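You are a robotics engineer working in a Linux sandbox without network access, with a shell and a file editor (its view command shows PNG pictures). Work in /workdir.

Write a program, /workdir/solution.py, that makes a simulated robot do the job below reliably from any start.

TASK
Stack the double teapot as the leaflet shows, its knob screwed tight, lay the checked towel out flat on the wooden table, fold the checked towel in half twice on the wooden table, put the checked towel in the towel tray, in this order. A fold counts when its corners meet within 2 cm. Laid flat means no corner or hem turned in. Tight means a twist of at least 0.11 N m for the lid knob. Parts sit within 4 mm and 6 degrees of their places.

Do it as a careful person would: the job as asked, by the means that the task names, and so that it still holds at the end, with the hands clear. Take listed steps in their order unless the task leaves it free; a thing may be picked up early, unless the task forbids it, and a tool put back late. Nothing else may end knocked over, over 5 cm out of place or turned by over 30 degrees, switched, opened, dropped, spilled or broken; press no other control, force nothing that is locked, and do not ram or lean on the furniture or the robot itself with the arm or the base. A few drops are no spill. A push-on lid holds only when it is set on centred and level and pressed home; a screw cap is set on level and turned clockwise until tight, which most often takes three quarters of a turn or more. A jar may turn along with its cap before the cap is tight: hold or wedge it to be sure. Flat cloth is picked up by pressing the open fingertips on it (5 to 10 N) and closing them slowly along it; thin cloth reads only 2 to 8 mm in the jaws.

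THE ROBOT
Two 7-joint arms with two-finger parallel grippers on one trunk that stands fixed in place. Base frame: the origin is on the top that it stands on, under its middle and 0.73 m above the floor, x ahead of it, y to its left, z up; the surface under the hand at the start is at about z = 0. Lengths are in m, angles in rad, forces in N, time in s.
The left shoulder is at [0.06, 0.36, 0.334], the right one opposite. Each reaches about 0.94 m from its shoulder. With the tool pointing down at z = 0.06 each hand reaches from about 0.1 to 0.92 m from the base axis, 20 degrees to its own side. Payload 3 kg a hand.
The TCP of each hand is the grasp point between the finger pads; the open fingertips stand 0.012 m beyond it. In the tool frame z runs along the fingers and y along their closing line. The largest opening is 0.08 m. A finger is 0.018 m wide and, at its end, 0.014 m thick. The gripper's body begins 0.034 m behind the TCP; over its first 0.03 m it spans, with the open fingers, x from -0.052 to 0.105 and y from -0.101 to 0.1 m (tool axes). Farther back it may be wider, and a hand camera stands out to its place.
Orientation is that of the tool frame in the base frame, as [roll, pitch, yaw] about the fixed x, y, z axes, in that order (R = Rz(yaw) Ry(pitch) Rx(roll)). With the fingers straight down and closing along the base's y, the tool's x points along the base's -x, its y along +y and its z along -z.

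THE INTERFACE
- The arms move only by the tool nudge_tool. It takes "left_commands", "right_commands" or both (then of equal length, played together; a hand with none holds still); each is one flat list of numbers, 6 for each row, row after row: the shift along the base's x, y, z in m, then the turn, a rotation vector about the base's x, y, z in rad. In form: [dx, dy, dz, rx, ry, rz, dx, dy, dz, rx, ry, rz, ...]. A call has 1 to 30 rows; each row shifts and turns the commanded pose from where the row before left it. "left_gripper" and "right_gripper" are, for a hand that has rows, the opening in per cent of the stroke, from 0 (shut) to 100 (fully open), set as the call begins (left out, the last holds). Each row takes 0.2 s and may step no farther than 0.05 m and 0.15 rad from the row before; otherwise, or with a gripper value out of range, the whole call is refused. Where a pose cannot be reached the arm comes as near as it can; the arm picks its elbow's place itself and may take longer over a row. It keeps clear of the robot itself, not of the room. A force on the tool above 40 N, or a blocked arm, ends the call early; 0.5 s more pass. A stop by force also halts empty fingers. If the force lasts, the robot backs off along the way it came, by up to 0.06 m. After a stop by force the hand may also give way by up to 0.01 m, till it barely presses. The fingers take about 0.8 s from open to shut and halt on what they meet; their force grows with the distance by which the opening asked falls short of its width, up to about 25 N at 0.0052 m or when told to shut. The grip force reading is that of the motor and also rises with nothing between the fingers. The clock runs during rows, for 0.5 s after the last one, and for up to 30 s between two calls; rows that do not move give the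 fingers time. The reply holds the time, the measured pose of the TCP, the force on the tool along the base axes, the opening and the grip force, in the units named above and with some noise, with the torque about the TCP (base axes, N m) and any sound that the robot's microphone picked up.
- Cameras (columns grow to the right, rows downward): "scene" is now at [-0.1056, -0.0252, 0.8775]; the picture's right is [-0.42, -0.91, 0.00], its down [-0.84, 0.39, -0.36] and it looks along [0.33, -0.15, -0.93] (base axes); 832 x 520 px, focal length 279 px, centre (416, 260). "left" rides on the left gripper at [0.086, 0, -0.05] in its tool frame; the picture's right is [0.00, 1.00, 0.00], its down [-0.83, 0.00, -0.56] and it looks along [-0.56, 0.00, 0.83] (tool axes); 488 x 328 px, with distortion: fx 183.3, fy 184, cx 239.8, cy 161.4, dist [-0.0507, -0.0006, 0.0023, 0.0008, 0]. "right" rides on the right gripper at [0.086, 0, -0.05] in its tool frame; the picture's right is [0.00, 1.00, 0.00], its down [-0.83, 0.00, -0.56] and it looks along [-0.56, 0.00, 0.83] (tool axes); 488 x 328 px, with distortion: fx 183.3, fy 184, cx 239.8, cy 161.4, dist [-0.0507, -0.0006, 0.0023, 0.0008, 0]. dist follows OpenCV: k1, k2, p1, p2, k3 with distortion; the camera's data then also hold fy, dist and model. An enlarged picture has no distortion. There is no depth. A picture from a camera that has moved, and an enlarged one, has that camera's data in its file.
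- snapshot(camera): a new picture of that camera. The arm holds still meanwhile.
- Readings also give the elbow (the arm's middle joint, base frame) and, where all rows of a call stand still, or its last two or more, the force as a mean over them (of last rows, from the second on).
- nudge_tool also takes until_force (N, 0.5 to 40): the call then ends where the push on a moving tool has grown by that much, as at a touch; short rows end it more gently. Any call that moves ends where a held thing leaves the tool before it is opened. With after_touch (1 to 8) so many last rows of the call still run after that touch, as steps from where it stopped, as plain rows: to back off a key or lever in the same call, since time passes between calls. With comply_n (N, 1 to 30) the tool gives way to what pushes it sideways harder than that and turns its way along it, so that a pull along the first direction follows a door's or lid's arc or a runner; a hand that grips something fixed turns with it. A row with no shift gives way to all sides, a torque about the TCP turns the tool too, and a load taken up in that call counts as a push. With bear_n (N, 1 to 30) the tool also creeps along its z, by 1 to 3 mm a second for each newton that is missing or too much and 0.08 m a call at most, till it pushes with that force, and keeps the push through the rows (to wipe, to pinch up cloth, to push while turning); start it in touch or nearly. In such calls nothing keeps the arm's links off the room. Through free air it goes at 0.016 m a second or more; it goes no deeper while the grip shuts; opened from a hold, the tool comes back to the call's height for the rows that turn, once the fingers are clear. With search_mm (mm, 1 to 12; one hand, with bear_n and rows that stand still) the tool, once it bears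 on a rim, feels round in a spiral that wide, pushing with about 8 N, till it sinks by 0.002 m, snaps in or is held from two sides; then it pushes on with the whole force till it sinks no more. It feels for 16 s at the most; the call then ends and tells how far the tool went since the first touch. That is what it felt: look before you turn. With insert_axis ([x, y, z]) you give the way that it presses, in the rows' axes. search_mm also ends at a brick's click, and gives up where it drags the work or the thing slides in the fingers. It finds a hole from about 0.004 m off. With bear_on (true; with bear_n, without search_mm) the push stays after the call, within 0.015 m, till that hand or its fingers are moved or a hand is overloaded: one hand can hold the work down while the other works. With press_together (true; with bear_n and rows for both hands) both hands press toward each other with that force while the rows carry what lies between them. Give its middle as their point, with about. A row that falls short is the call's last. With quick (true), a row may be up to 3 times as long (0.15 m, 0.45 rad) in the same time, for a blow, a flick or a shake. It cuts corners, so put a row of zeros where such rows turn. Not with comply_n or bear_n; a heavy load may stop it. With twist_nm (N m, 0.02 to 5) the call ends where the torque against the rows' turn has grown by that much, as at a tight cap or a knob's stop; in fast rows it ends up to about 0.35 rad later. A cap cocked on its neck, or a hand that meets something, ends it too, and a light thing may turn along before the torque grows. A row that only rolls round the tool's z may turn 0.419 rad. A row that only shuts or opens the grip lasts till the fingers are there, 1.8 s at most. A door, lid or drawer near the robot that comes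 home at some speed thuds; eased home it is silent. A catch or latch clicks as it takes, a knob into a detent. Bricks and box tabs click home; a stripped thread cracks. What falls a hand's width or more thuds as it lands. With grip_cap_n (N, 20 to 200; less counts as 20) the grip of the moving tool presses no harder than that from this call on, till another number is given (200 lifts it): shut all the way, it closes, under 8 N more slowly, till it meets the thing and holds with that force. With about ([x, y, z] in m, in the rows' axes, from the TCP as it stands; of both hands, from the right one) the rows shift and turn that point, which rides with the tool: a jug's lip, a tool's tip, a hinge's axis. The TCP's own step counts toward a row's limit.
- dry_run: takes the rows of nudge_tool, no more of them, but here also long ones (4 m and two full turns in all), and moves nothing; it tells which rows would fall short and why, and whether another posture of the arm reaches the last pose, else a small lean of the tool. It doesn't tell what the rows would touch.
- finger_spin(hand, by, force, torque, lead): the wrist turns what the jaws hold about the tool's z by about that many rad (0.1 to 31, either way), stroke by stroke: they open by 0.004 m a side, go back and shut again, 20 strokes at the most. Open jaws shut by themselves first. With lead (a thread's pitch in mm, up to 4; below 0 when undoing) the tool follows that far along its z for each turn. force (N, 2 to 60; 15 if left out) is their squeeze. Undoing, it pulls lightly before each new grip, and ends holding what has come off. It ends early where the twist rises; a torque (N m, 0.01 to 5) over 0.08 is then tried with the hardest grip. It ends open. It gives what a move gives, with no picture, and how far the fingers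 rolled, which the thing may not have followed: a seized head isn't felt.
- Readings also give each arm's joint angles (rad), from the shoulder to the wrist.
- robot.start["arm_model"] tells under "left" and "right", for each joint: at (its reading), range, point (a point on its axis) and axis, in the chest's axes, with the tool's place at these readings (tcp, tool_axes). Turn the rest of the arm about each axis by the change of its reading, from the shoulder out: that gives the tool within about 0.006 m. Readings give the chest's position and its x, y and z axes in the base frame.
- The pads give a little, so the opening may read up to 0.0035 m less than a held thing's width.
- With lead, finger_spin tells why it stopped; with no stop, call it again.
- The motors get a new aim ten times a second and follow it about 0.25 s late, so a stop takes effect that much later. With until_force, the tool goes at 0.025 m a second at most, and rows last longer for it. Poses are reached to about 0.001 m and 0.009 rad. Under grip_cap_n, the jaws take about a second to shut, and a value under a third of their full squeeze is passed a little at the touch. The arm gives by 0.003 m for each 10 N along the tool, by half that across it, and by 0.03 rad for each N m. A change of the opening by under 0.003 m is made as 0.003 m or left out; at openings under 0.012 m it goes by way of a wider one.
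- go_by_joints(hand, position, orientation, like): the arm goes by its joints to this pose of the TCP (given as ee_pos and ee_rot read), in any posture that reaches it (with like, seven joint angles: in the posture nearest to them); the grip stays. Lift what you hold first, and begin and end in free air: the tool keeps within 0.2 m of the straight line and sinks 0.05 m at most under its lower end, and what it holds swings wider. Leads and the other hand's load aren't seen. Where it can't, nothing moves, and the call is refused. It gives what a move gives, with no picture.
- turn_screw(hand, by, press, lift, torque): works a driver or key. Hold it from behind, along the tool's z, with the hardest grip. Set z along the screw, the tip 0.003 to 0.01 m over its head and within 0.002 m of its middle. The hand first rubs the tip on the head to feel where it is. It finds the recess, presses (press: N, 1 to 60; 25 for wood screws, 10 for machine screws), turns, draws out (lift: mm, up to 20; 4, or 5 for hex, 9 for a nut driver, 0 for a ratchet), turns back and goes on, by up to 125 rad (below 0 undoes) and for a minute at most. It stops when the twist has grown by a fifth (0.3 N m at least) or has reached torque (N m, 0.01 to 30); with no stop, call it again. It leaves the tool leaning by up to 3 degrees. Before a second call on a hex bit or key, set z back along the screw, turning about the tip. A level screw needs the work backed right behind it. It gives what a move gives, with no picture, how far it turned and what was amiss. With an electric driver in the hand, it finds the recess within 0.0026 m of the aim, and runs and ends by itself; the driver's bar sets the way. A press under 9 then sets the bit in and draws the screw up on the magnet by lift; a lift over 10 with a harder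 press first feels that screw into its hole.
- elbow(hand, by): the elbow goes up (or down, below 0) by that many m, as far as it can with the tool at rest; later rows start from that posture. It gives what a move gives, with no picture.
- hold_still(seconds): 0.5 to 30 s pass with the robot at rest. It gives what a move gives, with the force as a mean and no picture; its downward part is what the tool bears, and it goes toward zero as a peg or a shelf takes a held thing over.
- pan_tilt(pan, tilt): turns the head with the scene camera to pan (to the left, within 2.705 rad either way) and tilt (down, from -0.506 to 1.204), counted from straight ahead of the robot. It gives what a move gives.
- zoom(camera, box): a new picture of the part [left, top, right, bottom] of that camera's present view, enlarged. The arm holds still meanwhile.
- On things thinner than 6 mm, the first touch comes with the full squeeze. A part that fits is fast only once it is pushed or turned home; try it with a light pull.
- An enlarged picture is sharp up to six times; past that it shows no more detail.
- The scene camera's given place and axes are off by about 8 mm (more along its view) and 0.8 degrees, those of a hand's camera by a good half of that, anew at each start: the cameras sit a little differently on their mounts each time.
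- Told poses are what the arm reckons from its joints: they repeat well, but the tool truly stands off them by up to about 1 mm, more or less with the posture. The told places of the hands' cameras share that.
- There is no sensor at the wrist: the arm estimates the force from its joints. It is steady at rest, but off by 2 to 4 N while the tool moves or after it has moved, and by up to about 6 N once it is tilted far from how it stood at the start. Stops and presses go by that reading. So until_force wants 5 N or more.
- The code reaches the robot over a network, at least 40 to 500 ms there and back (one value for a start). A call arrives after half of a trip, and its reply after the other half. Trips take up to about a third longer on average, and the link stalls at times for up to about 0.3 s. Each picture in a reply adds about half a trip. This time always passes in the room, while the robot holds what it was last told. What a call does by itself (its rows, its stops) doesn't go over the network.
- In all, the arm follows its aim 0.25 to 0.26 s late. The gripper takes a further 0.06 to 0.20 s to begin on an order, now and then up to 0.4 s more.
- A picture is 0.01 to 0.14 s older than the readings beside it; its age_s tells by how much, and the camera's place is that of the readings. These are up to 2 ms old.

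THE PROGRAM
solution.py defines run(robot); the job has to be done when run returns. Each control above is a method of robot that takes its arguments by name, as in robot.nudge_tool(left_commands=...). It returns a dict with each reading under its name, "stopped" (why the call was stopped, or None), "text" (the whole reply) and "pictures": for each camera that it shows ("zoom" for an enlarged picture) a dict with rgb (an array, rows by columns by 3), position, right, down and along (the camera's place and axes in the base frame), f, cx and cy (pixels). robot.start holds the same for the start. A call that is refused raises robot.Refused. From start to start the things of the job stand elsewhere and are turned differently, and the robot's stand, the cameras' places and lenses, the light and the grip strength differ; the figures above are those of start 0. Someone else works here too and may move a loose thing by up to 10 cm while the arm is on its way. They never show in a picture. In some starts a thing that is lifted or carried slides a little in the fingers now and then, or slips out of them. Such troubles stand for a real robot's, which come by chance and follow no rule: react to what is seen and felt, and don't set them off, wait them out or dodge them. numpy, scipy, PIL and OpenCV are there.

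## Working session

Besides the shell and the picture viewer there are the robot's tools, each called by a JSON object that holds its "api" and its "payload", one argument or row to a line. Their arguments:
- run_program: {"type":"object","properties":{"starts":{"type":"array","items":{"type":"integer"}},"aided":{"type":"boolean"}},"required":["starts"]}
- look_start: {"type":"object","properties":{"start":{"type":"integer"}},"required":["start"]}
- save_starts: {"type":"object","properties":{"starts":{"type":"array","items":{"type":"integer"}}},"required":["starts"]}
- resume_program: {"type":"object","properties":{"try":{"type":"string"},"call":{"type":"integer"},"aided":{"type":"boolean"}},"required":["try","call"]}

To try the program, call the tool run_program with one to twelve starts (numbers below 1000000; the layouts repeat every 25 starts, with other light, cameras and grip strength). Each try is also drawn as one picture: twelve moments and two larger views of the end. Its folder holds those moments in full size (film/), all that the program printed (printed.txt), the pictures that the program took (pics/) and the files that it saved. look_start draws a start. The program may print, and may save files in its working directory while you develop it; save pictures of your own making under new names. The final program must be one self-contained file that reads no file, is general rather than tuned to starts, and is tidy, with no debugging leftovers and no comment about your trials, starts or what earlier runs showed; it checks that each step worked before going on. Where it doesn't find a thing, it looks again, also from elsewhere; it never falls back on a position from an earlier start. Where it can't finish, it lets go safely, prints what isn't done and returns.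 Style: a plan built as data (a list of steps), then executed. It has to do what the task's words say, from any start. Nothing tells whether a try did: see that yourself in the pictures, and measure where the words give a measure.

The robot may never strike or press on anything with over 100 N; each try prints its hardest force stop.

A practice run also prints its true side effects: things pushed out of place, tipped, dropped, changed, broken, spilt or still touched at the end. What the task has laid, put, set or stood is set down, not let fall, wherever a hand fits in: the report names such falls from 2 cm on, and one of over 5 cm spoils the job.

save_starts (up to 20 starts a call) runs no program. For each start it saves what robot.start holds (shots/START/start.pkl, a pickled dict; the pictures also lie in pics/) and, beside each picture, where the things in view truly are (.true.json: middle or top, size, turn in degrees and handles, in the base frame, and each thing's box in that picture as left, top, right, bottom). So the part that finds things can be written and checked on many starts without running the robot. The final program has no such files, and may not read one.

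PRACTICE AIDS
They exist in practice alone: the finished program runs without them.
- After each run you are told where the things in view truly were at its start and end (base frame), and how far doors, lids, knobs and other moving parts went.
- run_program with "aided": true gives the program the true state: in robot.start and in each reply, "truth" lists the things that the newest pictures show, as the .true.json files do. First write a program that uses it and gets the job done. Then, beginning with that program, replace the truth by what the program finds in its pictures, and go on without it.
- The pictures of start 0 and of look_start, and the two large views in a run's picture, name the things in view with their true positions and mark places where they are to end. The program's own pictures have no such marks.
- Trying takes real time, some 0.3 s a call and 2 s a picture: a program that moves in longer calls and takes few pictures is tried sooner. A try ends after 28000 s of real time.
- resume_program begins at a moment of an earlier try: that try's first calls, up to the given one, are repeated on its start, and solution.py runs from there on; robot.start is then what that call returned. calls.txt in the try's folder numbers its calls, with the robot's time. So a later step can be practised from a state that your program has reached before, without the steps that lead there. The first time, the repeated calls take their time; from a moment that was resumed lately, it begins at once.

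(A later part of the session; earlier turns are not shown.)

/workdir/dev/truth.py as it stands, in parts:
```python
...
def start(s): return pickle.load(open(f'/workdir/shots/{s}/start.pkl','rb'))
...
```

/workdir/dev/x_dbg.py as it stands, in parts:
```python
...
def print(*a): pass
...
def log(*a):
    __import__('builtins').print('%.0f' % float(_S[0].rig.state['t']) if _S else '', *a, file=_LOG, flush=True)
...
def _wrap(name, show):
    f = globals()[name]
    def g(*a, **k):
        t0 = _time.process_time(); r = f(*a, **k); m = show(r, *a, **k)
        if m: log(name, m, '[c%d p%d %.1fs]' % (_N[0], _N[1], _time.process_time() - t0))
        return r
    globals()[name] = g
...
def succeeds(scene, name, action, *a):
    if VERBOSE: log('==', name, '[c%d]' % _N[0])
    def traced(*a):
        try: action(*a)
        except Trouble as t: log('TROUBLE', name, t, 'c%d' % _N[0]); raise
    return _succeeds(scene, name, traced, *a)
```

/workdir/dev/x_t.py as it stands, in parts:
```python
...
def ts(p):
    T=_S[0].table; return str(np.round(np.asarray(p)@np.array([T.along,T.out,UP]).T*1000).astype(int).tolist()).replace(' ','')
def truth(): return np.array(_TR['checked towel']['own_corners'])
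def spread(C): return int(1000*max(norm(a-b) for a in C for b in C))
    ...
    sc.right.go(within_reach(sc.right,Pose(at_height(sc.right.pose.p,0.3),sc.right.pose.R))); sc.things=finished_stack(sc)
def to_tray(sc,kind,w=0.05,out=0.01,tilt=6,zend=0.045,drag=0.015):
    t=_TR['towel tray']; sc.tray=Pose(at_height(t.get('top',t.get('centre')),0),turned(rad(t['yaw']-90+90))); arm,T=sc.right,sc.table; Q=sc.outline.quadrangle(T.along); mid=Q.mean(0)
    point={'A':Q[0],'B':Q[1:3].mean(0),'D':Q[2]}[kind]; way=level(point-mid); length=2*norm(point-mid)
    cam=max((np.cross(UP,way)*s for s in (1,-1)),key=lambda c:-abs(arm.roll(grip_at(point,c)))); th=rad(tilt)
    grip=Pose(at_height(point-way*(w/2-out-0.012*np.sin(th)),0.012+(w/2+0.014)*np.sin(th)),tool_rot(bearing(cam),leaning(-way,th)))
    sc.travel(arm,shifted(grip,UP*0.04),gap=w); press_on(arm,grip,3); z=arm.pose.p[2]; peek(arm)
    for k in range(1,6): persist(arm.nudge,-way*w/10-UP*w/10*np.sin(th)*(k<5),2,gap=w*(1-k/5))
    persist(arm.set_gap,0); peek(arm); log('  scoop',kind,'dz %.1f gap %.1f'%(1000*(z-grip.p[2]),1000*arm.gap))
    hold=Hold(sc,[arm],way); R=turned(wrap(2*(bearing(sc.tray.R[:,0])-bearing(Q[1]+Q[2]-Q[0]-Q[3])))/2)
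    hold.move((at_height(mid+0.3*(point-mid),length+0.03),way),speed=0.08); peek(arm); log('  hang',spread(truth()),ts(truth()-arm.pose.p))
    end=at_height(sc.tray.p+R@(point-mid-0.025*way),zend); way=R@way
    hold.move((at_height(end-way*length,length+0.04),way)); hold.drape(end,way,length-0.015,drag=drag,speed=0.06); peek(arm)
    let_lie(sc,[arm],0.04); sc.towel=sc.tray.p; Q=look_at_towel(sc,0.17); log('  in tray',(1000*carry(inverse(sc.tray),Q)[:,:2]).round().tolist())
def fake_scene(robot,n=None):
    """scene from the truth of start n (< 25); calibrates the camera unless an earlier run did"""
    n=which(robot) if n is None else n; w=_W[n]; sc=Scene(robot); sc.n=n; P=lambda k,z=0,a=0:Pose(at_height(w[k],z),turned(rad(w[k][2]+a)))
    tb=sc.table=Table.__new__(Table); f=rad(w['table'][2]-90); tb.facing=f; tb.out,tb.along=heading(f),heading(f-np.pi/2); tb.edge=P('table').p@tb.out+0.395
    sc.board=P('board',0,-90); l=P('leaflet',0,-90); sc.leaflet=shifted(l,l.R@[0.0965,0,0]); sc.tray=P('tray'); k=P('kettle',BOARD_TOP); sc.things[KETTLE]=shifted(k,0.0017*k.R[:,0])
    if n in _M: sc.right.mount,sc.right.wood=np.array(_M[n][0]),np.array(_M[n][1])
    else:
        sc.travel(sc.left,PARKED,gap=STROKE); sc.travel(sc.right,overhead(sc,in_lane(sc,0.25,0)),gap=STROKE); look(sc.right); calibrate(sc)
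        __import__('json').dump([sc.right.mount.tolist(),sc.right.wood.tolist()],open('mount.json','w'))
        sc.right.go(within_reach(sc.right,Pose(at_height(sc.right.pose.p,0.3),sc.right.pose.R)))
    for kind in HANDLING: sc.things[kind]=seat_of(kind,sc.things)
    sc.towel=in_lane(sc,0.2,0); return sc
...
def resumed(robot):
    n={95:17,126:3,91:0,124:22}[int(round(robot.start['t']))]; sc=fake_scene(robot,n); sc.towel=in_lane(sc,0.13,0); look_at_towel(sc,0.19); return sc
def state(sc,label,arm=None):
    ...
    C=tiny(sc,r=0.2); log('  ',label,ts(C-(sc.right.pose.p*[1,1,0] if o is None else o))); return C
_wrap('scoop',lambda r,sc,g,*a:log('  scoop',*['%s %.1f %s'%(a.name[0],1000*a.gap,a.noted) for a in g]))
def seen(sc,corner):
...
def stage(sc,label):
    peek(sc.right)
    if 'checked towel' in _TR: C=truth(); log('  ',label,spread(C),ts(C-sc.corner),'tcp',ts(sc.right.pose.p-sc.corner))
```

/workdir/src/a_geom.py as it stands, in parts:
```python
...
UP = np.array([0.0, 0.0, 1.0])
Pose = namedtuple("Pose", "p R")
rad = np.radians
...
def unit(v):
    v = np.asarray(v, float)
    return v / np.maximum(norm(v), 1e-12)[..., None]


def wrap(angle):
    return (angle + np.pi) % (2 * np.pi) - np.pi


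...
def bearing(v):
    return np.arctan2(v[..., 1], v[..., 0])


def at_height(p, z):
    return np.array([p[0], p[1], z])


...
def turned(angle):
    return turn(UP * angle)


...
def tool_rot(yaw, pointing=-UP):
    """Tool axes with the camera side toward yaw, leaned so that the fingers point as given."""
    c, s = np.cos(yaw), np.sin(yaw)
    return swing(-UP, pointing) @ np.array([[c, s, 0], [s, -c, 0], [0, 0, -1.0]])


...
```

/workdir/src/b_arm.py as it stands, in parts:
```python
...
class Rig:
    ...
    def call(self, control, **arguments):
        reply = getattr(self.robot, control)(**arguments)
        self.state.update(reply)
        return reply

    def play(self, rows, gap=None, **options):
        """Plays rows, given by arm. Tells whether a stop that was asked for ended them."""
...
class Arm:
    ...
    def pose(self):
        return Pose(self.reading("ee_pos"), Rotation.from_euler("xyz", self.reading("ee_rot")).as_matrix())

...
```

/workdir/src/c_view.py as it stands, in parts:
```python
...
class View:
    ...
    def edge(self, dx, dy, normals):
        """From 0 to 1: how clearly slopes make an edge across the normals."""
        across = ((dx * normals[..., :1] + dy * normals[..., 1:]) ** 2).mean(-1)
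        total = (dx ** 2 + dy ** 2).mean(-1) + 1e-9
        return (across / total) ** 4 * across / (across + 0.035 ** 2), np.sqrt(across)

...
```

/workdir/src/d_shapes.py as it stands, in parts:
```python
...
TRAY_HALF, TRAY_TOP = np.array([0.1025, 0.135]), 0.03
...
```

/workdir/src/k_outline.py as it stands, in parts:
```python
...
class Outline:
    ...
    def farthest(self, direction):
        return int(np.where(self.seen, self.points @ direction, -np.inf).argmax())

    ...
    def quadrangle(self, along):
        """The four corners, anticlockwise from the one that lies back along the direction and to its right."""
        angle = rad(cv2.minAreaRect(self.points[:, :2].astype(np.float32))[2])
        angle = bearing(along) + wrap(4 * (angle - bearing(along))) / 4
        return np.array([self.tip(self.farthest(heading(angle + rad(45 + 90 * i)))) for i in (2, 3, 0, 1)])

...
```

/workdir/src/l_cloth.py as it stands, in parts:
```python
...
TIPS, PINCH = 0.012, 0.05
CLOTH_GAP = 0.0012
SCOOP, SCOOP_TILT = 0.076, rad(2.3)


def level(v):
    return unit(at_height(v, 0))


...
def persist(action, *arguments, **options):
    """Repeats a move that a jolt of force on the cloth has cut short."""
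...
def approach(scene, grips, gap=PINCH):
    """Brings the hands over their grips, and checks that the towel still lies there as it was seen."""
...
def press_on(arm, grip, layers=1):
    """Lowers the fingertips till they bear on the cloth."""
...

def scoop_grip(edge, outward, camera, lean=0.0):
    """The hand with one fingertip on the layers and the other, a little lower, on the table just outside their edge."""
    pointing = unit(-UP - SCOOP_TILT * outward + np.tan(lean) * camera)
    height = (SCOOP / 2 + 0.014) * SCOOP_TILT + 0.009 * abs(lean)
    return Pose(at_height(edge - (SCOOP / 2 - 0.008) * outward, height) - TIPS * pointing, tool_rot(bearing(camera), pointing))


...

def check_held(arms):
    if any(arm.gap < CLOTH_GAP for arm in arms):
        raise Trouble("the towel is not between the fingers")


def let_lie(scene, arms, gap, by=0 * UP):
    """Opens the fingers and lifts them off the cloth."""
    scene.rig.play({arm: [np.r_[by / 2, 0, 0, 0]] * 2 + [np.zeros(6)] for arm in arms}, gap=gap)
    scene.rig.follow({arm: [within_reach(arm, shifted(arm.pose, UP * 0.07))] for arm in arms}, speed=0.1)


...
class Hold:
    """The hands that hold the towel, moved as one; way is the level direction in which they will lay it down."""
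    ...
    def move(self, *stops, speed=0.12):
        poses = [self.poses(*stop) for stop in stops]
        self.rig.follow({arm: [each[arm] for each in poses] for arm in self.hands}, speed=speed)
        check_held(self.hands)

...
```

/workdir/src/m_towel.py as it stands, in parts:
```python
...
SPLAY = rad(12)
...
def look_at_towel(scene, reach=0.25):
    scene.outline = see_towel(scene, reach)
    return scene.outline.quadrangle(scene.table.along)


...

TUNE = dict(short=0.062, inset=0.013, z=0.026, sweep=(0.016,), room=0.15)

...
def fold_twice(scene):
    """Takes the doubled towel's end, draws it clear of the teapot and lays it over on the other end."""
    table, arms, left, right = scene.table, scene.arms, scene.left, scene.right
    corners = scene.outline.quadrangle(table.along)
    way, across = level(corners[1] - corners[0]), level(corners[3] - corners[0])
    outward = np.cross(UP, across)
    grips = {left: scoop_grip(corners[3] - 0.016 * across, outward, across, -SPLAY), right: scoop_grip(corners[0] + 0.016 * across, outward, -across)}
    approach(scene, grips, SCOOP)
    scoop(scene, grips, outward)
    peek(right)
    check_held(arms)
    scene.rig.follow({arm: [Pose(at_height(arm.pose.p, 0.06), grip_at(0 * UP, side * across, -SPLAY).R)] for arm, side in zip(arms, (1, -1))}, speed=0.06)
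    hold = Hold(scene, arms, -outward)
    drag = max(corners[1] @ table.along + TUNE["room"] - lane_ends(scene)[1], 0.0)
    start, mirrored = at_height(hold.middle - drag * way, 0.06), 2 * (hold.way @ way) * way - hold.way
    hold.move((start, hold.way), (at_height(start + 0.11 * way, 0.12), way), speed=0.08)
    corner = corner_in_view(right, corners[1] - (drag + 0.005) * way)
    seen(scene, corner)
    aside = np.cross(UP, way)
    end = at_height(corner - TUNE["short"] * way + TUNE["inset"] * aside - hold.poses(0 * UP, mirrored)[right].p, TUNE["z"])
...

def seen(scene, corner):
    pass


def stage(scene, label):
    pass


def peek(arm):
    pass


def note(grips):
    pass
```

```bash
cd /workdir && grep -n "TRAY" src/d_shapes.py src/e_fit.py | head; python - <<'E'
p='src/l_cloth.py'; s=open(p).read()
s=s.replace('SCOOP, SCOOP_TILT = 0.076, rad(2.3)\n','''# A scoop: the opening, how many layers it takes, and how far the hand sinks while it closes.
Scoop = namedtuple("Scoop", "gap layers sink")
END_SCOOP, SPINE_SCOOP = Scoop(0.076, 2, 0.0011), Scoop(0.045, 4, 0.0)
''')
a=s.index('def scoop_grip'); b=s.index('def check_held')
s=s[:a]+'''def scoop_grip(kind, edge, outward, camera, lean=0.0):
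    """The hand with one fingertip on the layers and the other, a little lower, on the table just outside their edge."""
    tilt = 0.0018 * kind.layers / (kind.gap + 0.014)
    pointing = unit(-UP - tilt * outward + np.tan(lean) * camera)
    height = (kind.gap / 2 + 0.014) * tilt + 0.009 * abs(lean)
    return Pose(at_height(edge - (kind.gap / 2 - 0.008) * outward, height) - TIPS * pointing, tool_rot(bearing(camera), pointing))


def scoop(scene, kind, grips, outward, steps=5):
    """Pins the layers with the inner finger while the outer one sweeps their edge up against it."""
    approach(scene, grips, kind.gap)
    for arm, grip in grips.items():
        press_on(arm, grip, 2)
    persist(scene.rig.play, {arm: [np.r_[-0.001 * UP, 0, 0, 0]] for arm in grips})
    note(grips)
    row = np.r_[-(outward * kind.gap / 2 + UP * kind.sink) / (2 * steps), 0, 0, 0]
    for gap in np.linspace(kind.gap, 0, steps + 1)[1:]:
        persist(scene.rig.play, {arm: [row] * 2 for arm in grips}, gap=gap)
    persist(scene.rig.play, {arm: [np.zeros(6)] for arm in grips})
    scene.rig.play({arm: [np.r_[UP * 0.006, 0, 0, 0]] * 2 for arm in grips})
    check_held(grips)


'''+s[b:]
open(p,'w').write(s)
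p='src/m_towel.py'; s=open(p).read()
s=s.replace('''    grips = {left: scoop_grip(corners[3] - 0.016 * across, outward, across, -SPLAY), right: scoop_grip(corners[0] + 0.016 * across, outward, -across)}
    approach(scene, grips, SCOOP)
    scoop(scene, grips, outward)
    peek(right)
    check_held(arms)
''','''    scoop(scene, END_SCOOP, {left: scoop_grip(END_SCOOP, corners[3] - 0.016 * across, outward, across, -SPLAY),
                             right: scoop_grip(END_SCOOP, corners[0] + 0.016 * across, outward, -across)}, outward)
    peek(right)
''')
s=s.replace('inset=0.013','inset=0.019')
s=s.replace('def seen(scene, corner):','''def put_in_tray(scene):
    """Takes the folded towel by its spine and draws it over the rim into the tray."""
    table, arm = scene.table, scene.right
    corners = scene.outline.quadrangle(table.along)
    across = level(corners[3] - corners[0])
    outward = np.cross(UP, across)
    middle = corners.mean(0)
    spine = scene.outline.points[np.abs((scene.outline.points - middle) @ across) < 0.01]
    spine = middle + outward * ((spine - middle) @ outward).max()
    scoop(scene, SPINE_SCOOP, {arm: scoop_grip(SPINE_SCOOP, spine, outward, -across)}, outward)
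    stage(scene, "held")
    hold = Hold(scene, [arm], outward)
    way = scene.tray.R[:, 0] * np.sign(scene.tray.R[:, 0] @ outward)
    rim = scene.tray.p - TRAY_HALF[0] * way
    hold.move((at_height(hold.middle + 0.02 * outward, 0.12), outward), (at_height(rim - 0.02 * way, 0.12), way), speed=0.08)
    stage(scene, "up")
    hold.move((at_height(rim + 0.11 * way, 0.1), way), (at_height(rim + 0.15 * way, 0.03), way), speed=0.06)
    stage(scene, "down")
    let_lie(scene, [arm], 0.04)
    stage(scene, "free")
    scene.towel = scene.tray.p
    look_at_towel(scene, 0.17)


def seen(scene, corner):''')
open(p,'w').write(s)
p='dev/x_t.py'; s=open(p).read()
a=s.index('def to_tray'); b=s.index('def fake_scene')
s=s[:a]+s[b:]
s=s.replace("_wrap('scoop',lambda r,sc,g,*a:","_wrap('scoop',lambda r,sc,k,g,*a:")
s=s.replace("n={95:17,126:3,91:0,124:22}[int(round(robot.start['t']))]","n={95:17,126:3,91:0,124:22,143:0,179:22,186:3,142:0,178:22,185:3}[int(round(robot.start['t']))]")
s=s.replace('''    peek(sc.right)
    if 'checked towel' in _TR: C=truth(); log('  ',label,spread(C),ts(C-sc.corner),'tcp',ts(sc.right.pose.p-sc.corner))''','''    sc.right.rig.call('zoom',camera='right',box=[0,30,488,358-30]) if label in('held','up','down','free') else peek(sc.right)
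    if 'checked towel' in _TR: C=truth(); o=getattr(sc,'corner',C[2]*[1,1,0]); log('  ',label,spread(C),ts(C-o),'tcp',ts(sc.right.pose.p-o))''')
open(p,'w').write(s)
E
cat > dev/x_e.py <<'E'
def run(robot):
    sc=resumed(robot)
    succeeds(sc,'tray',put_in_tray)
E
tail -2 runs/069_start0/calls.txt runs/070_start22/calls.txt runs/071_start3/calls.txt; ./mx
```

```text
src/d_shapes.py:82:TRAY_HALF, TRAY_TOP = np.array([0.1025, 0.135]), 0.03
src/d_shapes.py:83:TRAY_RIM = np.vstack([np.linspace(a, b, 25) for a, b in itertools.combinations(box([*-TRAY_HALF, TRAY_TOP], [*TRAY_HALF, TRAY_TOP])[::2], 2)tail: option used in invalid context -- 2
```

```bash
cd /workdir && for r in 069_start0 070_start22 071_start3; do tail -n 1 runs/$r/calls.txt; done
```

```text
74 142.4 s zoom
92 178.5 s zoom
86 185.2 s zoom
```

{"api": "resume_program", "payload": {
  "try": "069_start0",
  "call": 74,
  "aided": true
}}

```text
start 0: the program ran to its end; ended at 167 s after 19 calls; force stops 0; side effects: check towel is still touched; picture: runs/073_start0/film.png
truly, at the start (base frame, m): enamel kettle middle [0.559, -0.315, 0.06], turned 45.0 degrees; enamel teapot middle [0.643, -0.446, 0.05], turned 45.0 degrees; tea strainer middle [0.757, -0.478, 0.028], turned 127.0 degrees; teapot lid middle [0.852, -0.378, 0.02], turned 0.0 degrees; knob collar middle [0.612, -0.112, 0.004], turned 166.0 degrees; lid knob middle [0.751, -0.333, 0.02], turned -158.0 degrees; checked towel middle [0.356, -0.076, 0.01], its own corners [[0.54, -0.034, 0.001], [0.321, 0.109, 0.019], [0.355, -0.083, 0.014], [0.387, -0.279, 0.002]], 59% lying open; wooden table top [0.265, -0.251, 0.0], turned 135.0 degrees; towel tray top [0.182, 0.142, 0.004], turned 123.0 degrees;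 teapot leaflet middle [0.471, -0.629, 0.133], turned 139.0 degrees; drying board middle [0.622, -0.339, 0.005], turned 135.0 degrees
truly, at the end (base frame, m): enamel kettle middle [0.559, -0.315, 0.06], turned 45.0 degrees; enamel teapot middle [0.643, -0.446, 0.05], turned 45.0 degrees; tea strainer middle [0.757, -0.478, 0.028], turned 127.0 degrees; teapot lid middle [0.852, -0.378, 0.02], turned 0.0 degrees; knob collar middle [0.612, -0.112, 0.004], turned 166.0 degrees; lid knob middle [0.751, -0.333, 0.02], turned -158.0 degrees; checked towel middle [0.189, 0.137, 0.018], its own corners [[0.111, 0.056, 0.005], [0.137, 0.04, 0.009], [0.141, 0.032, 0.006], [0.143, 0.042, 0.005]], 24% lying open; towel tray top [0.182, 0.142, 0.004], turned 123.0 degrees; towel tray middle [0.182, 0.142, 0.015], turned 123.0 degrees
```

```bash
cd /workdir && ./lg 073; C=4 dev/last 7 0.65 073
```

```text
-- 073_start0
144   see 0.0308 [148 204 151 211] mis 10 c3 F2 13 [[-6,-6,6],[7,-1,5],[3,0,2],[-3,7,1]] z32
159   scoop r 9.6 (F2 t-6.78)
159    held 14 [[-13,-4,5],[0,1,4],[0,0,2],[-6,8,1]] tcp [-112,106,28]
163    up 34 [[-35,-1,1],[-6,2,4],[0,0,2],[-4,8,1]] tcp [-33,90,121]
167    call 19  ["right handrm can: row 18 (row 18: the arm would meet the robot's body; short by 0.004 m and 0.0 rad)"] [0.1661, 0.1683, 0.0582]
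167 TROUBLE tray the right arm falls short c19
```

View /workdir/pics/m0.png

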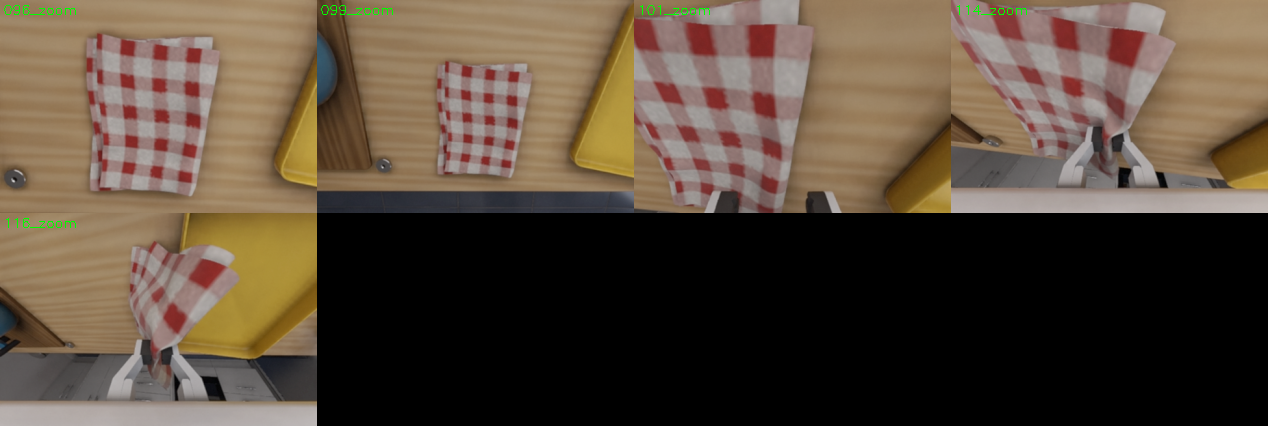

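```bash
cd /workdir && ls runs/073_start0/film | tail -5; python -c "
from PIL import Image
import glob
for f in sorted(glob.glob('runs/073_start0/film/*'))[-3:]+['runs/073_start0/film.png']: print(f,Image.open(f).size)"
```

```text
07_140s.png
08_148s.png
09_157s.png
10_167s.png
11_167s.png
runs/073_start0/film/09_157s.png (640, 400)
runs/073_start0/film/10_167s.png (640, 400)
runs/073_start0/film/11_167s.png (640, 400)
runs/073_start0/film.png (1280, 1000)
```

View /workdir/runs/073_start0/film.png

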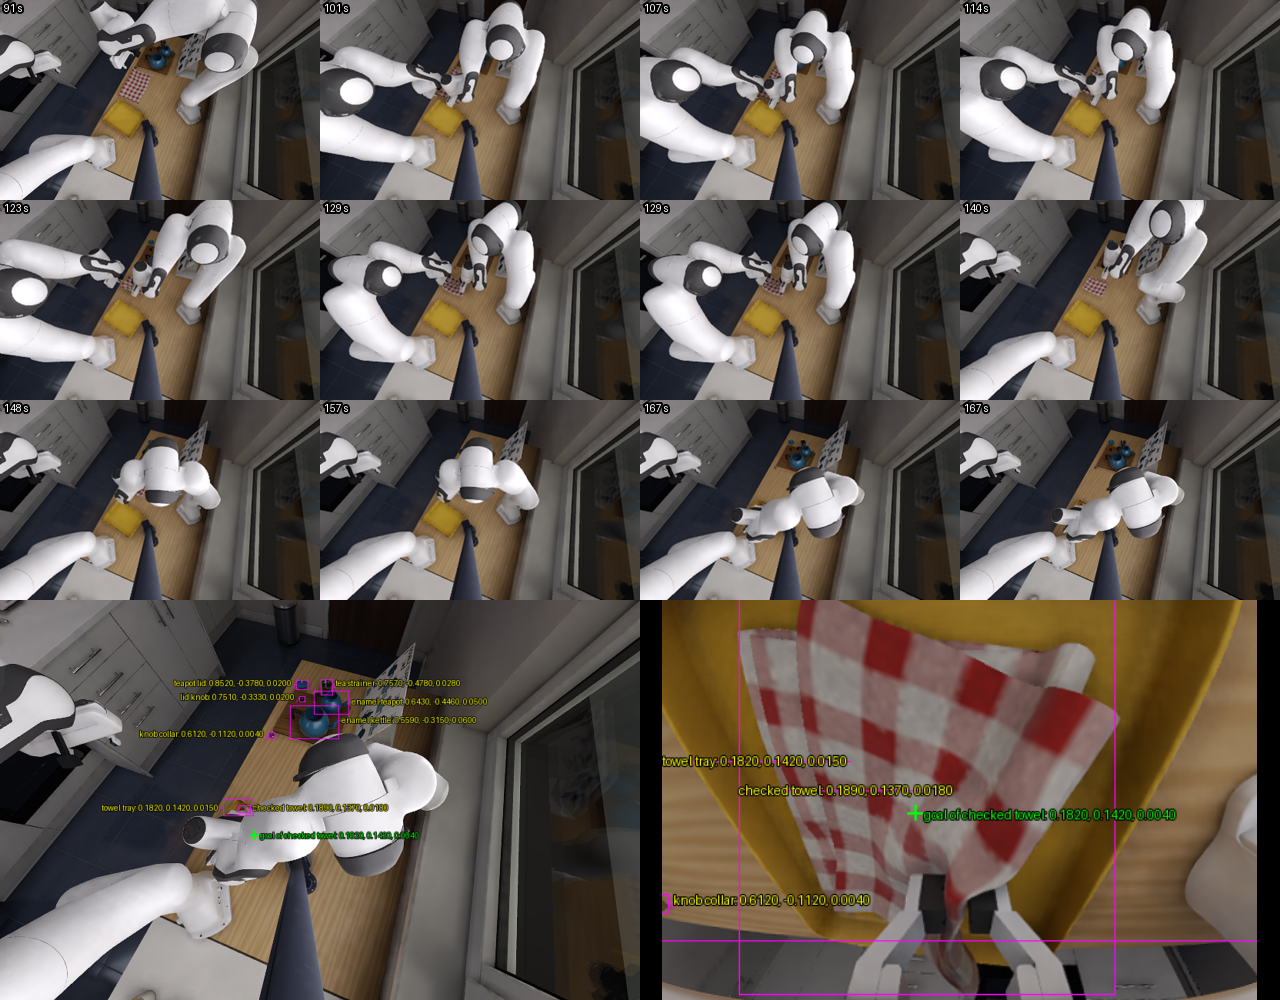

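```bash
cd /workdir; python - <<'E'
p='src/m_towel.py'; s=open(p).read()
a=s.index('def put_in_tray'); b=s.index('def seen(scene')
s=s[:a]+'''def put_in_tray(scene):
    """Takes the folded towel by its closed corner and draws it over the rim into the tray."""
    table, arm = scene.table, scene.right
    corners = scene.outline.quadrangle(table.along)
    outward = level(corners[3] - corners[1])
    apex = scene.outline.points[scene.outline.farthest(outward)]
    camera = np.cross(UP, outward)
    scoop(scene, SPINE_SCOOP, {arm: scoop_grip(SPINE_SCOOP, apex, outward, camera)}, outward)
    stage(scene, "held")
    hold = Hold(scene, [arm], outward)
    spin = turned(wrap(2 * (bearing(scene.tray.R[:, 1]) - bearing(corners[2] + corners[3] - corners[0] - corners[1]))) / 2)
    way = spin @ outward
    end = scene.tray.p + 0.09 * way
    hold.move((at_height(hold.middle, 0.16), outward), (at_height(end - 0.2 * way, 0.26), way), speed=0.08)
    stage(scene, "up")
    hold.move((at_height(end - 0.17 * way, 0.22), way), (at_height(end - 0.02 * way, 0.07), way, -10), (at_height(end, 0.035), way, -10), speed=0.06)
    stage(scene, "down")
    let_lie(scene, [arm], 0.04)
    stage(scene, "free")
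    scene.towel = scene.tray.p
    look_at_towel(scene, 0.17)


'''+s[b:]
open(p,'w').write(s)
E
./mx
```

```text
(no output)
```

{"api": "resume_program", "payload": {
  "try": "069_start0",
  "call": 74,
  "aided": true
}}

```text
start 0: the program ran to its end; ended at 186 s after 27 calls; force stops 0; side effects: none; picture: runs/074_start0/film.png
truly, at the start (base frame, m): enamel kettle middle [0.559, -0.315, 0.06], turned 45.0 degrees; enamel teapot middle [0.643, -0.446, 0.05], turned 45.0 degrees; tea strainer middle [0.757, -0.478, 0.028], turned 127.0 degrees; teapot lid middle [0.852, -0.378, 0.02], turned 0.0 degrees; knob collar middle [0.612, -0.112, 0.004], turned 166.0 degrees; lid knob middle [0.751, -0.333, 0.02], turned -158.0 degrees; checked towel middle [0.356, -0.076, 0.01], its own corners [[0.54, -0.034, 0.001], [0.321, 0.109, 0.019], [0.355, -0.083, 0.014], [0.387, -0.279, 0.002]], 59% lying open; wooden table top [0.265, -0.251, 0.0], turned 135.0 degrees; towel tray top [0.182, 0.142, 0.004], turned 123.0 degrees; teapot leaflet middle [0.471, -0.629, 0.133], turned 139.0 degrees; drying board middle [0.622, -0.339, 0.005], turned 135.0 degrees
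truly, at the end (base frame, m): enamel kettle middle [0.559, -0.315, 0.06], turned 45.0 degrees; enamel teapot middle [0.643, -0.446, 0.05], turned 45.0 degrees; tea strainer middle [0.757, -0.478, 0.028], turned 127.0 degrees; teapot lid middle [0.852, -0.378, 0.02], turned 0.0 degrees; knob collar middle [0.612, -0.112, 0.004], turned 166.0 degrees; lid knob middle [0.751, -0.333, 0.02], turned -158.0 degrees; checked towel middle [0.164, 0.174, 0.017], its own corners [[0.095, 0.095, 0.006], [0.104, 0.097, 0.009], [0.129, 0.082, 0.005], [0.101, 0.108, 0.007]], 17% lying open; wooden table top [0.265, -0.251, 0.0], turned 135.0 degrees; towel tray top [0.182, 0.142, 0.004], turned 123.0 degrees; towel tray middle [0.182, 0.142, 0.015], turned 123.0 degrees
```

```bash
cd /workdir && ./lg 074; C=3 dev/last 6 0.7 074
```

```text
-- 074_start0
144   see 0.0307 [148 202 150 210] mis 10 c3 F2 13 [[-6,-6,6],[7,-1,5],[3,0,2],[-3,7,1]] z32
160   scoop r 4.4 (F2 t-6.27)
160    held 12 [[-9,-4,5],[2,2,5],[0,0,2],[-7,7,1]] tcp [-109,173,28]
167    up 38 [[11,-34,49],[-1,-27,48],[0,0,34],[-12,-29,47]] tcp [45,-13,260]
174    call 20  ["right handrm can: row 30 (row 30: the arm would meet the robot's body; short by 0.003 m and 0.0 rad)"] [0.2133, 0.2246, 0.0389]
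174    down 37 [[-30,-16,7],[-25,-8,10],[0,0,5],[-37,-4,7]] tcp [-40,158,39]
182    call 23  ['right handthe arm can: row 4 (row 4: the arm would meet the other arm; short by 0.005 m and 0.0 rad)'] [0.2126, 0.2245, 0.094]
182    free 38 [[-33,-15,6],[-28,-7,9],[0,0,5],[-38,-1,7]] tcp [-42,160,94]
186   see 0.0192 [110 156  97 196] mis 23 c27 F2 38 [[-8,-9,6],[-3,-1,9],[25,6,5],[-13,4,7]] z62
```

View /workdir/pics/m0.png

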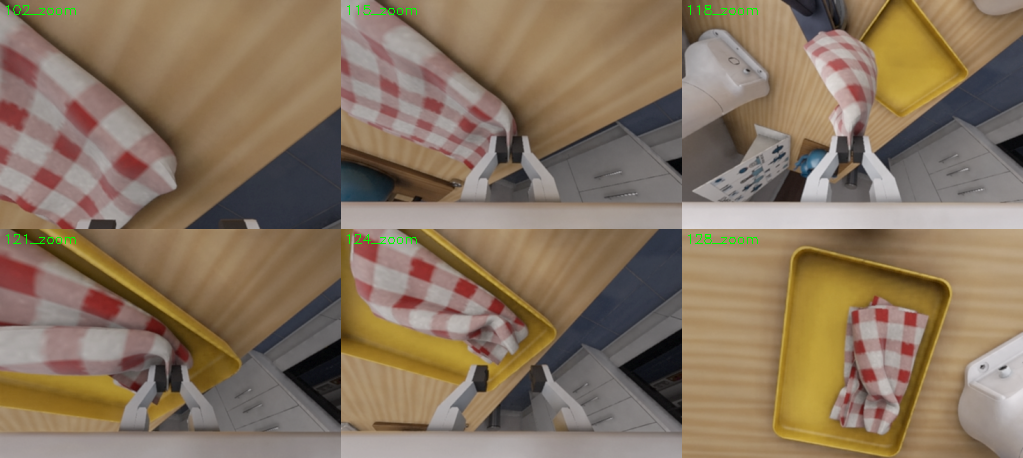

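```bash
cd /workdir; python - <<'E'
p='src/m_towel.py'; s=open(p).read()
a=s.index('def put_in_tray'); b=s.index('def seen(scene')
s=s[:a]+'''def put_in_tray(scene):
    """Takes the folded towel by its spine and draws it over the rim into the tray."""
    table, arm = scene.table, scene.right
    corners = scene.outline.quadrangle(table.along)
    across = level(corners[3] - corners[0])
    outward = np.cross(UP, across)
    middle = corners.mean(0) - TUNE["off"] * across
    spine = scene.outline.points[np.abs((scene.outline.points - middle) @ across) < 0.01]
    spine = middle + outward * ((spine - middle) @ outward).max()
    scoop(scene, SPINE_SCOOP, {arm: scoop_grip(SPINE_SCOOP, spine, outward, -across)}, outward)
    stage(scene, "held")
    hold = Hold(scene, [arm], outward)
    way = scene.tray.R[:, 0] * np.sign(scene.tray.R[:, 0] @ outward)
    rim = scene.tray.p - TRAY_HALF[0] * way + (0.01 - TUNE["off"]) * np.cross(way, UP)
    hold.move((at_height(rim - 0.05 * way, 0.03), way), speed=0.05)
    stage(scene, "held")
    for depth, height, lean in TUNE["path"]:
        hold.move((at_height(rim + depth * way, height), way, lean), speed=0.05)
        stage(scene, "up")
    let_lie(scene, [arm], 0.04)
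    stage(scene, "free")
    scene.towel = scene.tray.p
    look_at_towel(scene, 0.17)


'''+s[b:]
s=s.replace('room=0.15)','room=0.15, off=0.0,\n            path=[(-0.02, 0.07, 0), (0.04, 0.07, 0), (0.09, 0.06, -10), (0.15, 0.04, -20)])')
open(p,'w').write(s)
E
./mx
```

```text
(no output)
```

{"api": "resume_program", "payload": {
  "try": "069_start0",
  "call": 74,
  "aided": true
}}

```text
start 0: the program ran to its end; ended at 177 s after 32 calls; force stops 0; side effects: none; picture: runs/075_start0/film.png
truly, at the start (base frame, m): enamel kettle middle [0.559, -0.315, 0.06], turned 45.0 degrees; enamel teapot middle [0.643, -0.446, 0.05], turned 45.0 degrees; tea strainer middle [0.757, -0.478, 0.028], turned 127.0 degrees; teapot lid middle [0.852, -0.378, 0.02], turned 0.0 degrees; knob collar middle [0.612, -0.112, 0.004], turned 166.0 degrees; lid knob middle [0.751, -0.333, 0.02], turned -158.0 degrees; checked towel middle [0.356, -0.076, 0.01], its own corners [[0.54, -0.034, 0.001], [0.321, 0.109, 0.019], [0.355, -0.083, 0.014], [0.387, -0.279, 0.002]], 59% lying open; wooden table top [0.265, -0.251, 0.0], turned 135.0 degrees; towel tray top [0.182, 0.142, 0.004], turned 123.0 degrees; teapot leaflet middle [0.471, -0.629, 0.133], turned 139.0 degrees; drying board middle [0.622, -0.339, 0.005], turned 135.0 degrees
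truly, at the end (base frame, m): enamel kettle middle [0.559, -0.315, 0.06], turned 45.0 degrees; enamel teapot middle [0.643, -0.446, 0.05], turned 45.0 degrees; tea strainer middle [0.757, -0.478, 0.028], turned 127.0 degrees; teapot lid middle [0.852, -0.378, 0.02], turned 0.0 degrees; knob collar middle [0.612, -0.112, 0.004], turned 166.0 degrees; lid knob middle [0.751, -0.333, 0.02], turned -158.0 degrees; checked towel middle [0.188, 0.162, 0.009], its own corners [[0.146, 0.056, 0.007], [0.166, 0.05, 0.009], [0.162, 0.044, 0.005], [0.17, 0.049, 0.005]], 27% lying open; wooden table top [0.265, -0.251, 0.0], turned 135.0 degrees; towel tray top [0.182, 0.142, 0.004], turned 123.0 degrees; towel tray middle [0.182, 0.142, 0.015], turned 123.0 degrees
```

```bash
cd /workdir && ./lg 075; C=4 dev/last 8 0.7 075
```

```text
-- 075_start0
144   see 0.0307 [146 203 150 210] mis 12 c3 F2 13 [[-6,-6,6],[7,-1,5],[3,0,2],[-3,7,1]] z32
158   scoop r 10.6 (F3 t-6.67)
158    held 13 [[-11,-4,5],[1,1,4],[0,0,2],[-6,8,1]] tcp [-116,106,28]
162    held 15 [[-15,-2,6],[-2,6,5],[0,0,2],[-7,6,1]] tcp [-123,85,31]
164    up 16 [[-16,0,6],[-1,6,5],[0,0,2],[-6,7,1]] tcp [-95,99,70]
166    up 16 [[-16,1,4],[-4,8,4],[0,0,2],[-6,7,1]] tcp [-101,100,70]
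168    up 21 [[-4,-4,15],[0,8,32],[0,0,30],[4,9,29]] tcp [-64,107,60]
170    up 23 [[-19,-2,7],[-2,8,9],[0,0,5],[1,10,5]] tcp [-99,103,40]
174    free 25 [[-20,-3,7],[-1,7,9],[0,0,5],[2,9,5]] tcp [-100,103,110]
177   see 0.0315 [148 203 162 202] mis 5 c32 F2 25 [[-15,-6,7],[3,4,9],[5,-3,5],[7,6,5]] z26
```

View /workdir/pics/m0.png

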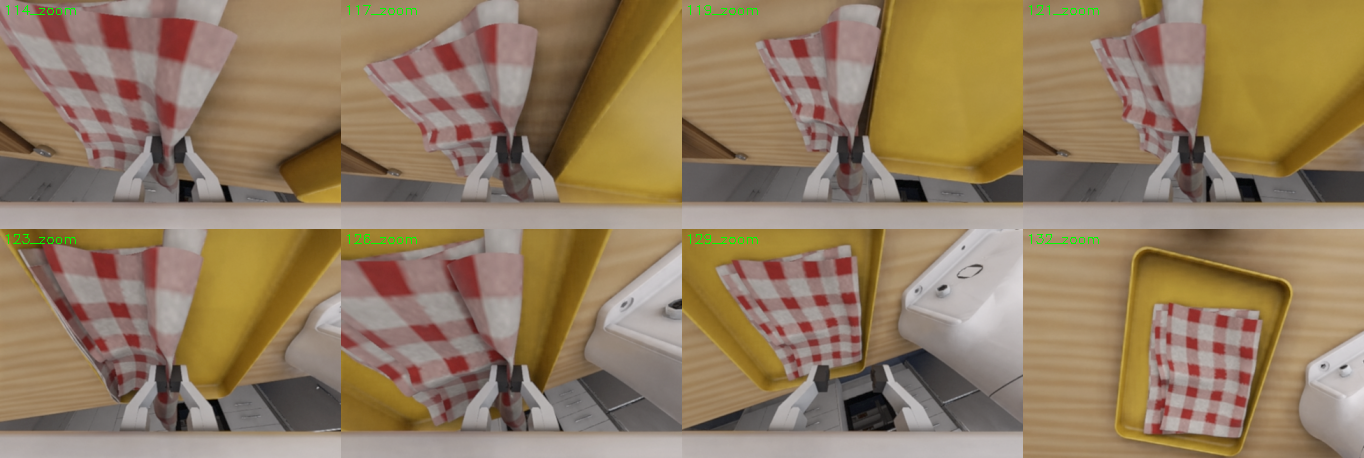

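```bash
cd /workdir; cat > dev/x_e.py <<'E'
def run(robot):
    sc=resumed(robot)
    P=[(-0.02, 0.07, 0), (0.04, 0.07, 0), (0.09, 0.06, -10), (0.16, 0.04, -20),(0.16,0.024,-15),(0.15,0.024,-15),(0.14,0.024,-15),(0.13,0.024,-15)]
    TUNE.update({0:dict(off=0.035,path=P),22:dict(off=0.0,path=P)}[sc.n])
    succeeds(sc,'tray',put_in_tray)
E
./mx
```

```text
(no output)
```

{"api": "resume_program", "payload": {
  "try": "069_start0",
  "call": 74,
  "aided": true
}}

```text
start 0: the program ran to its end; ended at 183 s after 40 calls; force stops 0; side effects: none; picture: runs/076_start0/film.png
truly, at the start (base frame, m): enamel kettle middle [0.559, -0.315, 0.06], turned 45.0 degrees; enamel teapot middle [0.643, -0.446, 0.05], turned 45.0 degrees; tea strainer middle [0.757, -0.478, 0.028], turned 127.0 degrees; teapot lid middle [0.852, -0.378, 0.02], turned 0.0 degrees; knob collar middle [0.612, -0.112, 0.004], turned 166.0 degrees; lid knob middle [0.751, -0.333, 0.02], turned -158.0 degrees; checked towel middle [0.356, -0.076, 0.01], its own corners [[0.54, -0.034, 0.001], [0.321, 0.109, 0.019], [0.355, -0.083, 0.014], [0.387, -0.279, 0.002]], 59% lying open; wooden table top [0.265, -0.251, 0.0], turned 135.0 degrees; towel tray top [0.182, 0.142, 0.004], turned 123.0 degrees; teapot leaflet middle [0.471, -0.629, 0.133], turned 139.0 degrees; drying board middle [0.622, -0.339, 0.005], turned 135.0 degrees
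truly, at the end (base frame, m): enamel kettle middle [0.559, -0.315, 0.06], turned 45.0 degrees; enamel teapot middle [0.643, -0.446, 0.05], turned 45.0 degrees; tea strainer middle [0.757, -0.478, 0.028], turned 127.0 degrees; teapot lid middle [0.852, -0.378, 0.02], turned 0.0 degrees; knob collar middle [0.612, -0.112, 0.004], turned 166.0 degrees; lid knob middle [0.751, -0.333, 0.02], turned -158.0 degrees; checked towel middle [0.203, 0.125, 0.009], its own corners [[0.15, 0.017, 0.007], [0.166, 0.014, 0.008], [0.165, 0.013, 0.006], [0.171, 0.021, 0.005]], 27% lying open; wooden table top [0.265, -0.251, 0.0], turned 135.0 degrees; towel tray top [0.182, 0.142, 0.004], turned 123.0 degrees; towel tray middle [0.182, 0.142, 0.015], turned 123.0 degrees
```

{"api": "resume_program", "payload": {
  "try": "070_start22",
  "call": 92,
  "aided": true
}}

```text
start 22: the program ran to its end; ended at 220 s after 40 calls; force stops 0; side effects: none; picture: runs/077_start22/film.png
truly, at the start (base frame, m): enamel kettle middle [0.57, -0.386, 0.06], turned 46.0 degrees; enamel teapot middle [0.658, -0.515, 0.05], turned 46.0 degrees; tea strainer middle [0.864, -0.374, 0.028], turned 30.0 degrees; teapot lid middle [0.727, -0.338, 0.03], turned 136.0 degrees; knob collar middle [0.816, -0.602, 0.004], turned 1.0 degrees; lid knob middle [0.605, -0.183, 0.01], turned 104.0 degrees; checked towel middle [0.352, -0.211, 0.01], its own corners [[0.537, -0.18, 0.001], [0.318, -0.013, 0.001], [0.351, -0.219, 0.013], [0.37, -0.415, 0.002]], 60% lying open; wooden table top [0.265, -0.322, 0.0], turned 135.0 degrees; towel tray top [0.175, 0.12, 0.004], turned 137.0 degrees; teapot leaflet middle [0.481, -0.71, 0.133], turned 143.0 degrees
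truly, at the end (base frame, m): enamel kettle middle [0.57, -0.386, 0.06], turned 46.0 degrees; enamel teapot middle [0.658, -0.515, 0.05], turned 46.0 degrees; tea strainer middle [0.864, -0.374, 0.028], turned 30.0 degrees; teapot lid middle [0.727, -0.338, 0.03], turned 136.0 degrees; knob collar middle [0.816, -0.602, 0.004], turned 1.0 degrees; lid knob middle [0.605, -0.183, 0.01], turned 104.0 degrees; checked towel middle [0.195, 0.101, 0.009], its own corners [[0.142, -0.003, 0.005], [0.16, -0.006, 0.018], [0.174, -0.021, 0.005], [0.176, -0.01, 0.005]], 26% lying open; wooden table top [0.265, -0.322, 0.0], turned 135.0 degrees; towel tray top [0.175, 0.12, 0.004], turned 137.0 degrees; towel tray middle [0.175, 0.12, 0.015], turned 137.0 degrees
```

```bash
cd /workdir && ./lg 076; ./lg 077; C=5 dev/last 10 0.55 076 077
```

```text
-- 076_start0
144   see 0.0307 [146 204 149 210] mis 12 c3 F2 13 [[-6,-6,6],[7,-1,5],[3,0,2],[-3,7,1]] z32
159   scoop r 4.4 (F3 t-6.78)
159    held 23 [[-17,-11,3],[4,-1,5],[0,0,2],[-6,6,1]] tcp [-126,64,28]
162    held 22 [[-16,-11,2],[4,-1,4],[0,0,2],[-6,7,1]] tcp [-120,74,30]
164    up 22 [[-19,-8,3],[3,-1,4],[0,0,2],[-5,8,1]] tcp [-90,84,71]
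166    up 22 [[-18,-8,3],[3,-1,5],[0,0,2],[-5,8,1]] tcp [-95,87,69]
169    up 26 [[-16,-7,33],[4,-1,27],[0,0,22],[2,9,23]] tcp [-92,94,60]
171    up 23 [[-17,-6,6],[2,1,8],[0,0,6],[-1,11,5]] tcp [-98,93,41]
172    call 27  ["right handrm can: row 2 (row 2: the arm would meet the robot's body; short by 0.007 m and 0.035 rad)"] [0.1295, 0.1761, 0.0356]
172    up 23 [[-17,-6,6],[2,1,8],[0,0,6],[-1,11,5]] tcp [-98,93,36]
174    up 23 [[-17,-7,6],[2,1,8],[0,0,6],[-2,11,5]] tcp [-109,89,24]
175    up 23 [[-17,-8,6],[2,1,8],[0,0,6],[-3,10,5]] tcp [-110,85,24]
176    up 23 [[-17,-8,6],[2,1,8],[0,0,6],[-3,10,5]] tcp [-110,84,24]
180    free 21 [[-13,-8,7],[0,1,8],[0,0,6],[-1,10,5]] tcp [-111,85,94]
183   see 0.0300 [142 209 149 208] mis 7 c40 F2 21 [[-10,-9,7],[4,1,8],[4,-1,6],[2,9,5]] z31
-- 077_start22
180   see 0.0304 [146 206 149 206] mis 6 c3 F2 13 [[-1,-5,7],[3,0,9],[2,-2,2],[-5,7,1]] z23
196   scoop r 8.7 (F3 t-6.67)
196    held 24 [[-24,-6,2],[-8,3,12],[0,0,2],[-7,10,1]] tcp [-110,116,28]
200    held 31 [[-30,-8,1],[-14,1,12],[0,0,1],[-6,9,1]] tcp [-118,111,30]
202    up 33 [[-33,-7,1],[-16,1,12],[0,0,1],[-6,9,1]] tcp [-96,109,70]
204    up 38 [[-37,-10,6],[-16,1,11],[0,0,1],[-7,8,1]] tcp [-115,107,70]
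206    up 41 [[-39,-2,5],[-21,5,19],[0,0,18],[-4,12,9]] tcp [-85,122,60]
209    up 41 [[-40,-8,5],[-21,2,17],[0,0,5],[-6,9,5]] tcp [-113,114,40]
210    up 40 [[-40,-8,5],[-20,3,16],[0,0,5],[-6,9,5]] tcp [-115,114,25]
211    up 40 [[-40,-8,5],[-21,2,16],[0,0,5],[-6,9,5]] tcp [-116,113,24]
212    up 40 [[-40,-10,5],[-20,1,16],[0,0,5],[-7,8,5]] tcp [-116,113,24]
214    up 40 [[-39,-11,5],[-21,1,16],[0,0,5],[-7,8,5]] tcp [-116,110,24]
217    free 36 [[-35,-10,5],[-21,1,18],[0,0,5],[-6,9,5]] tcp [-127,109,93]
220   see 0.0295 [139 202 135 205] mis 25 c40 F2 36 [[-20,-10,5],[-5,1,18],[16,0,5],[9,9,5]] z30
```

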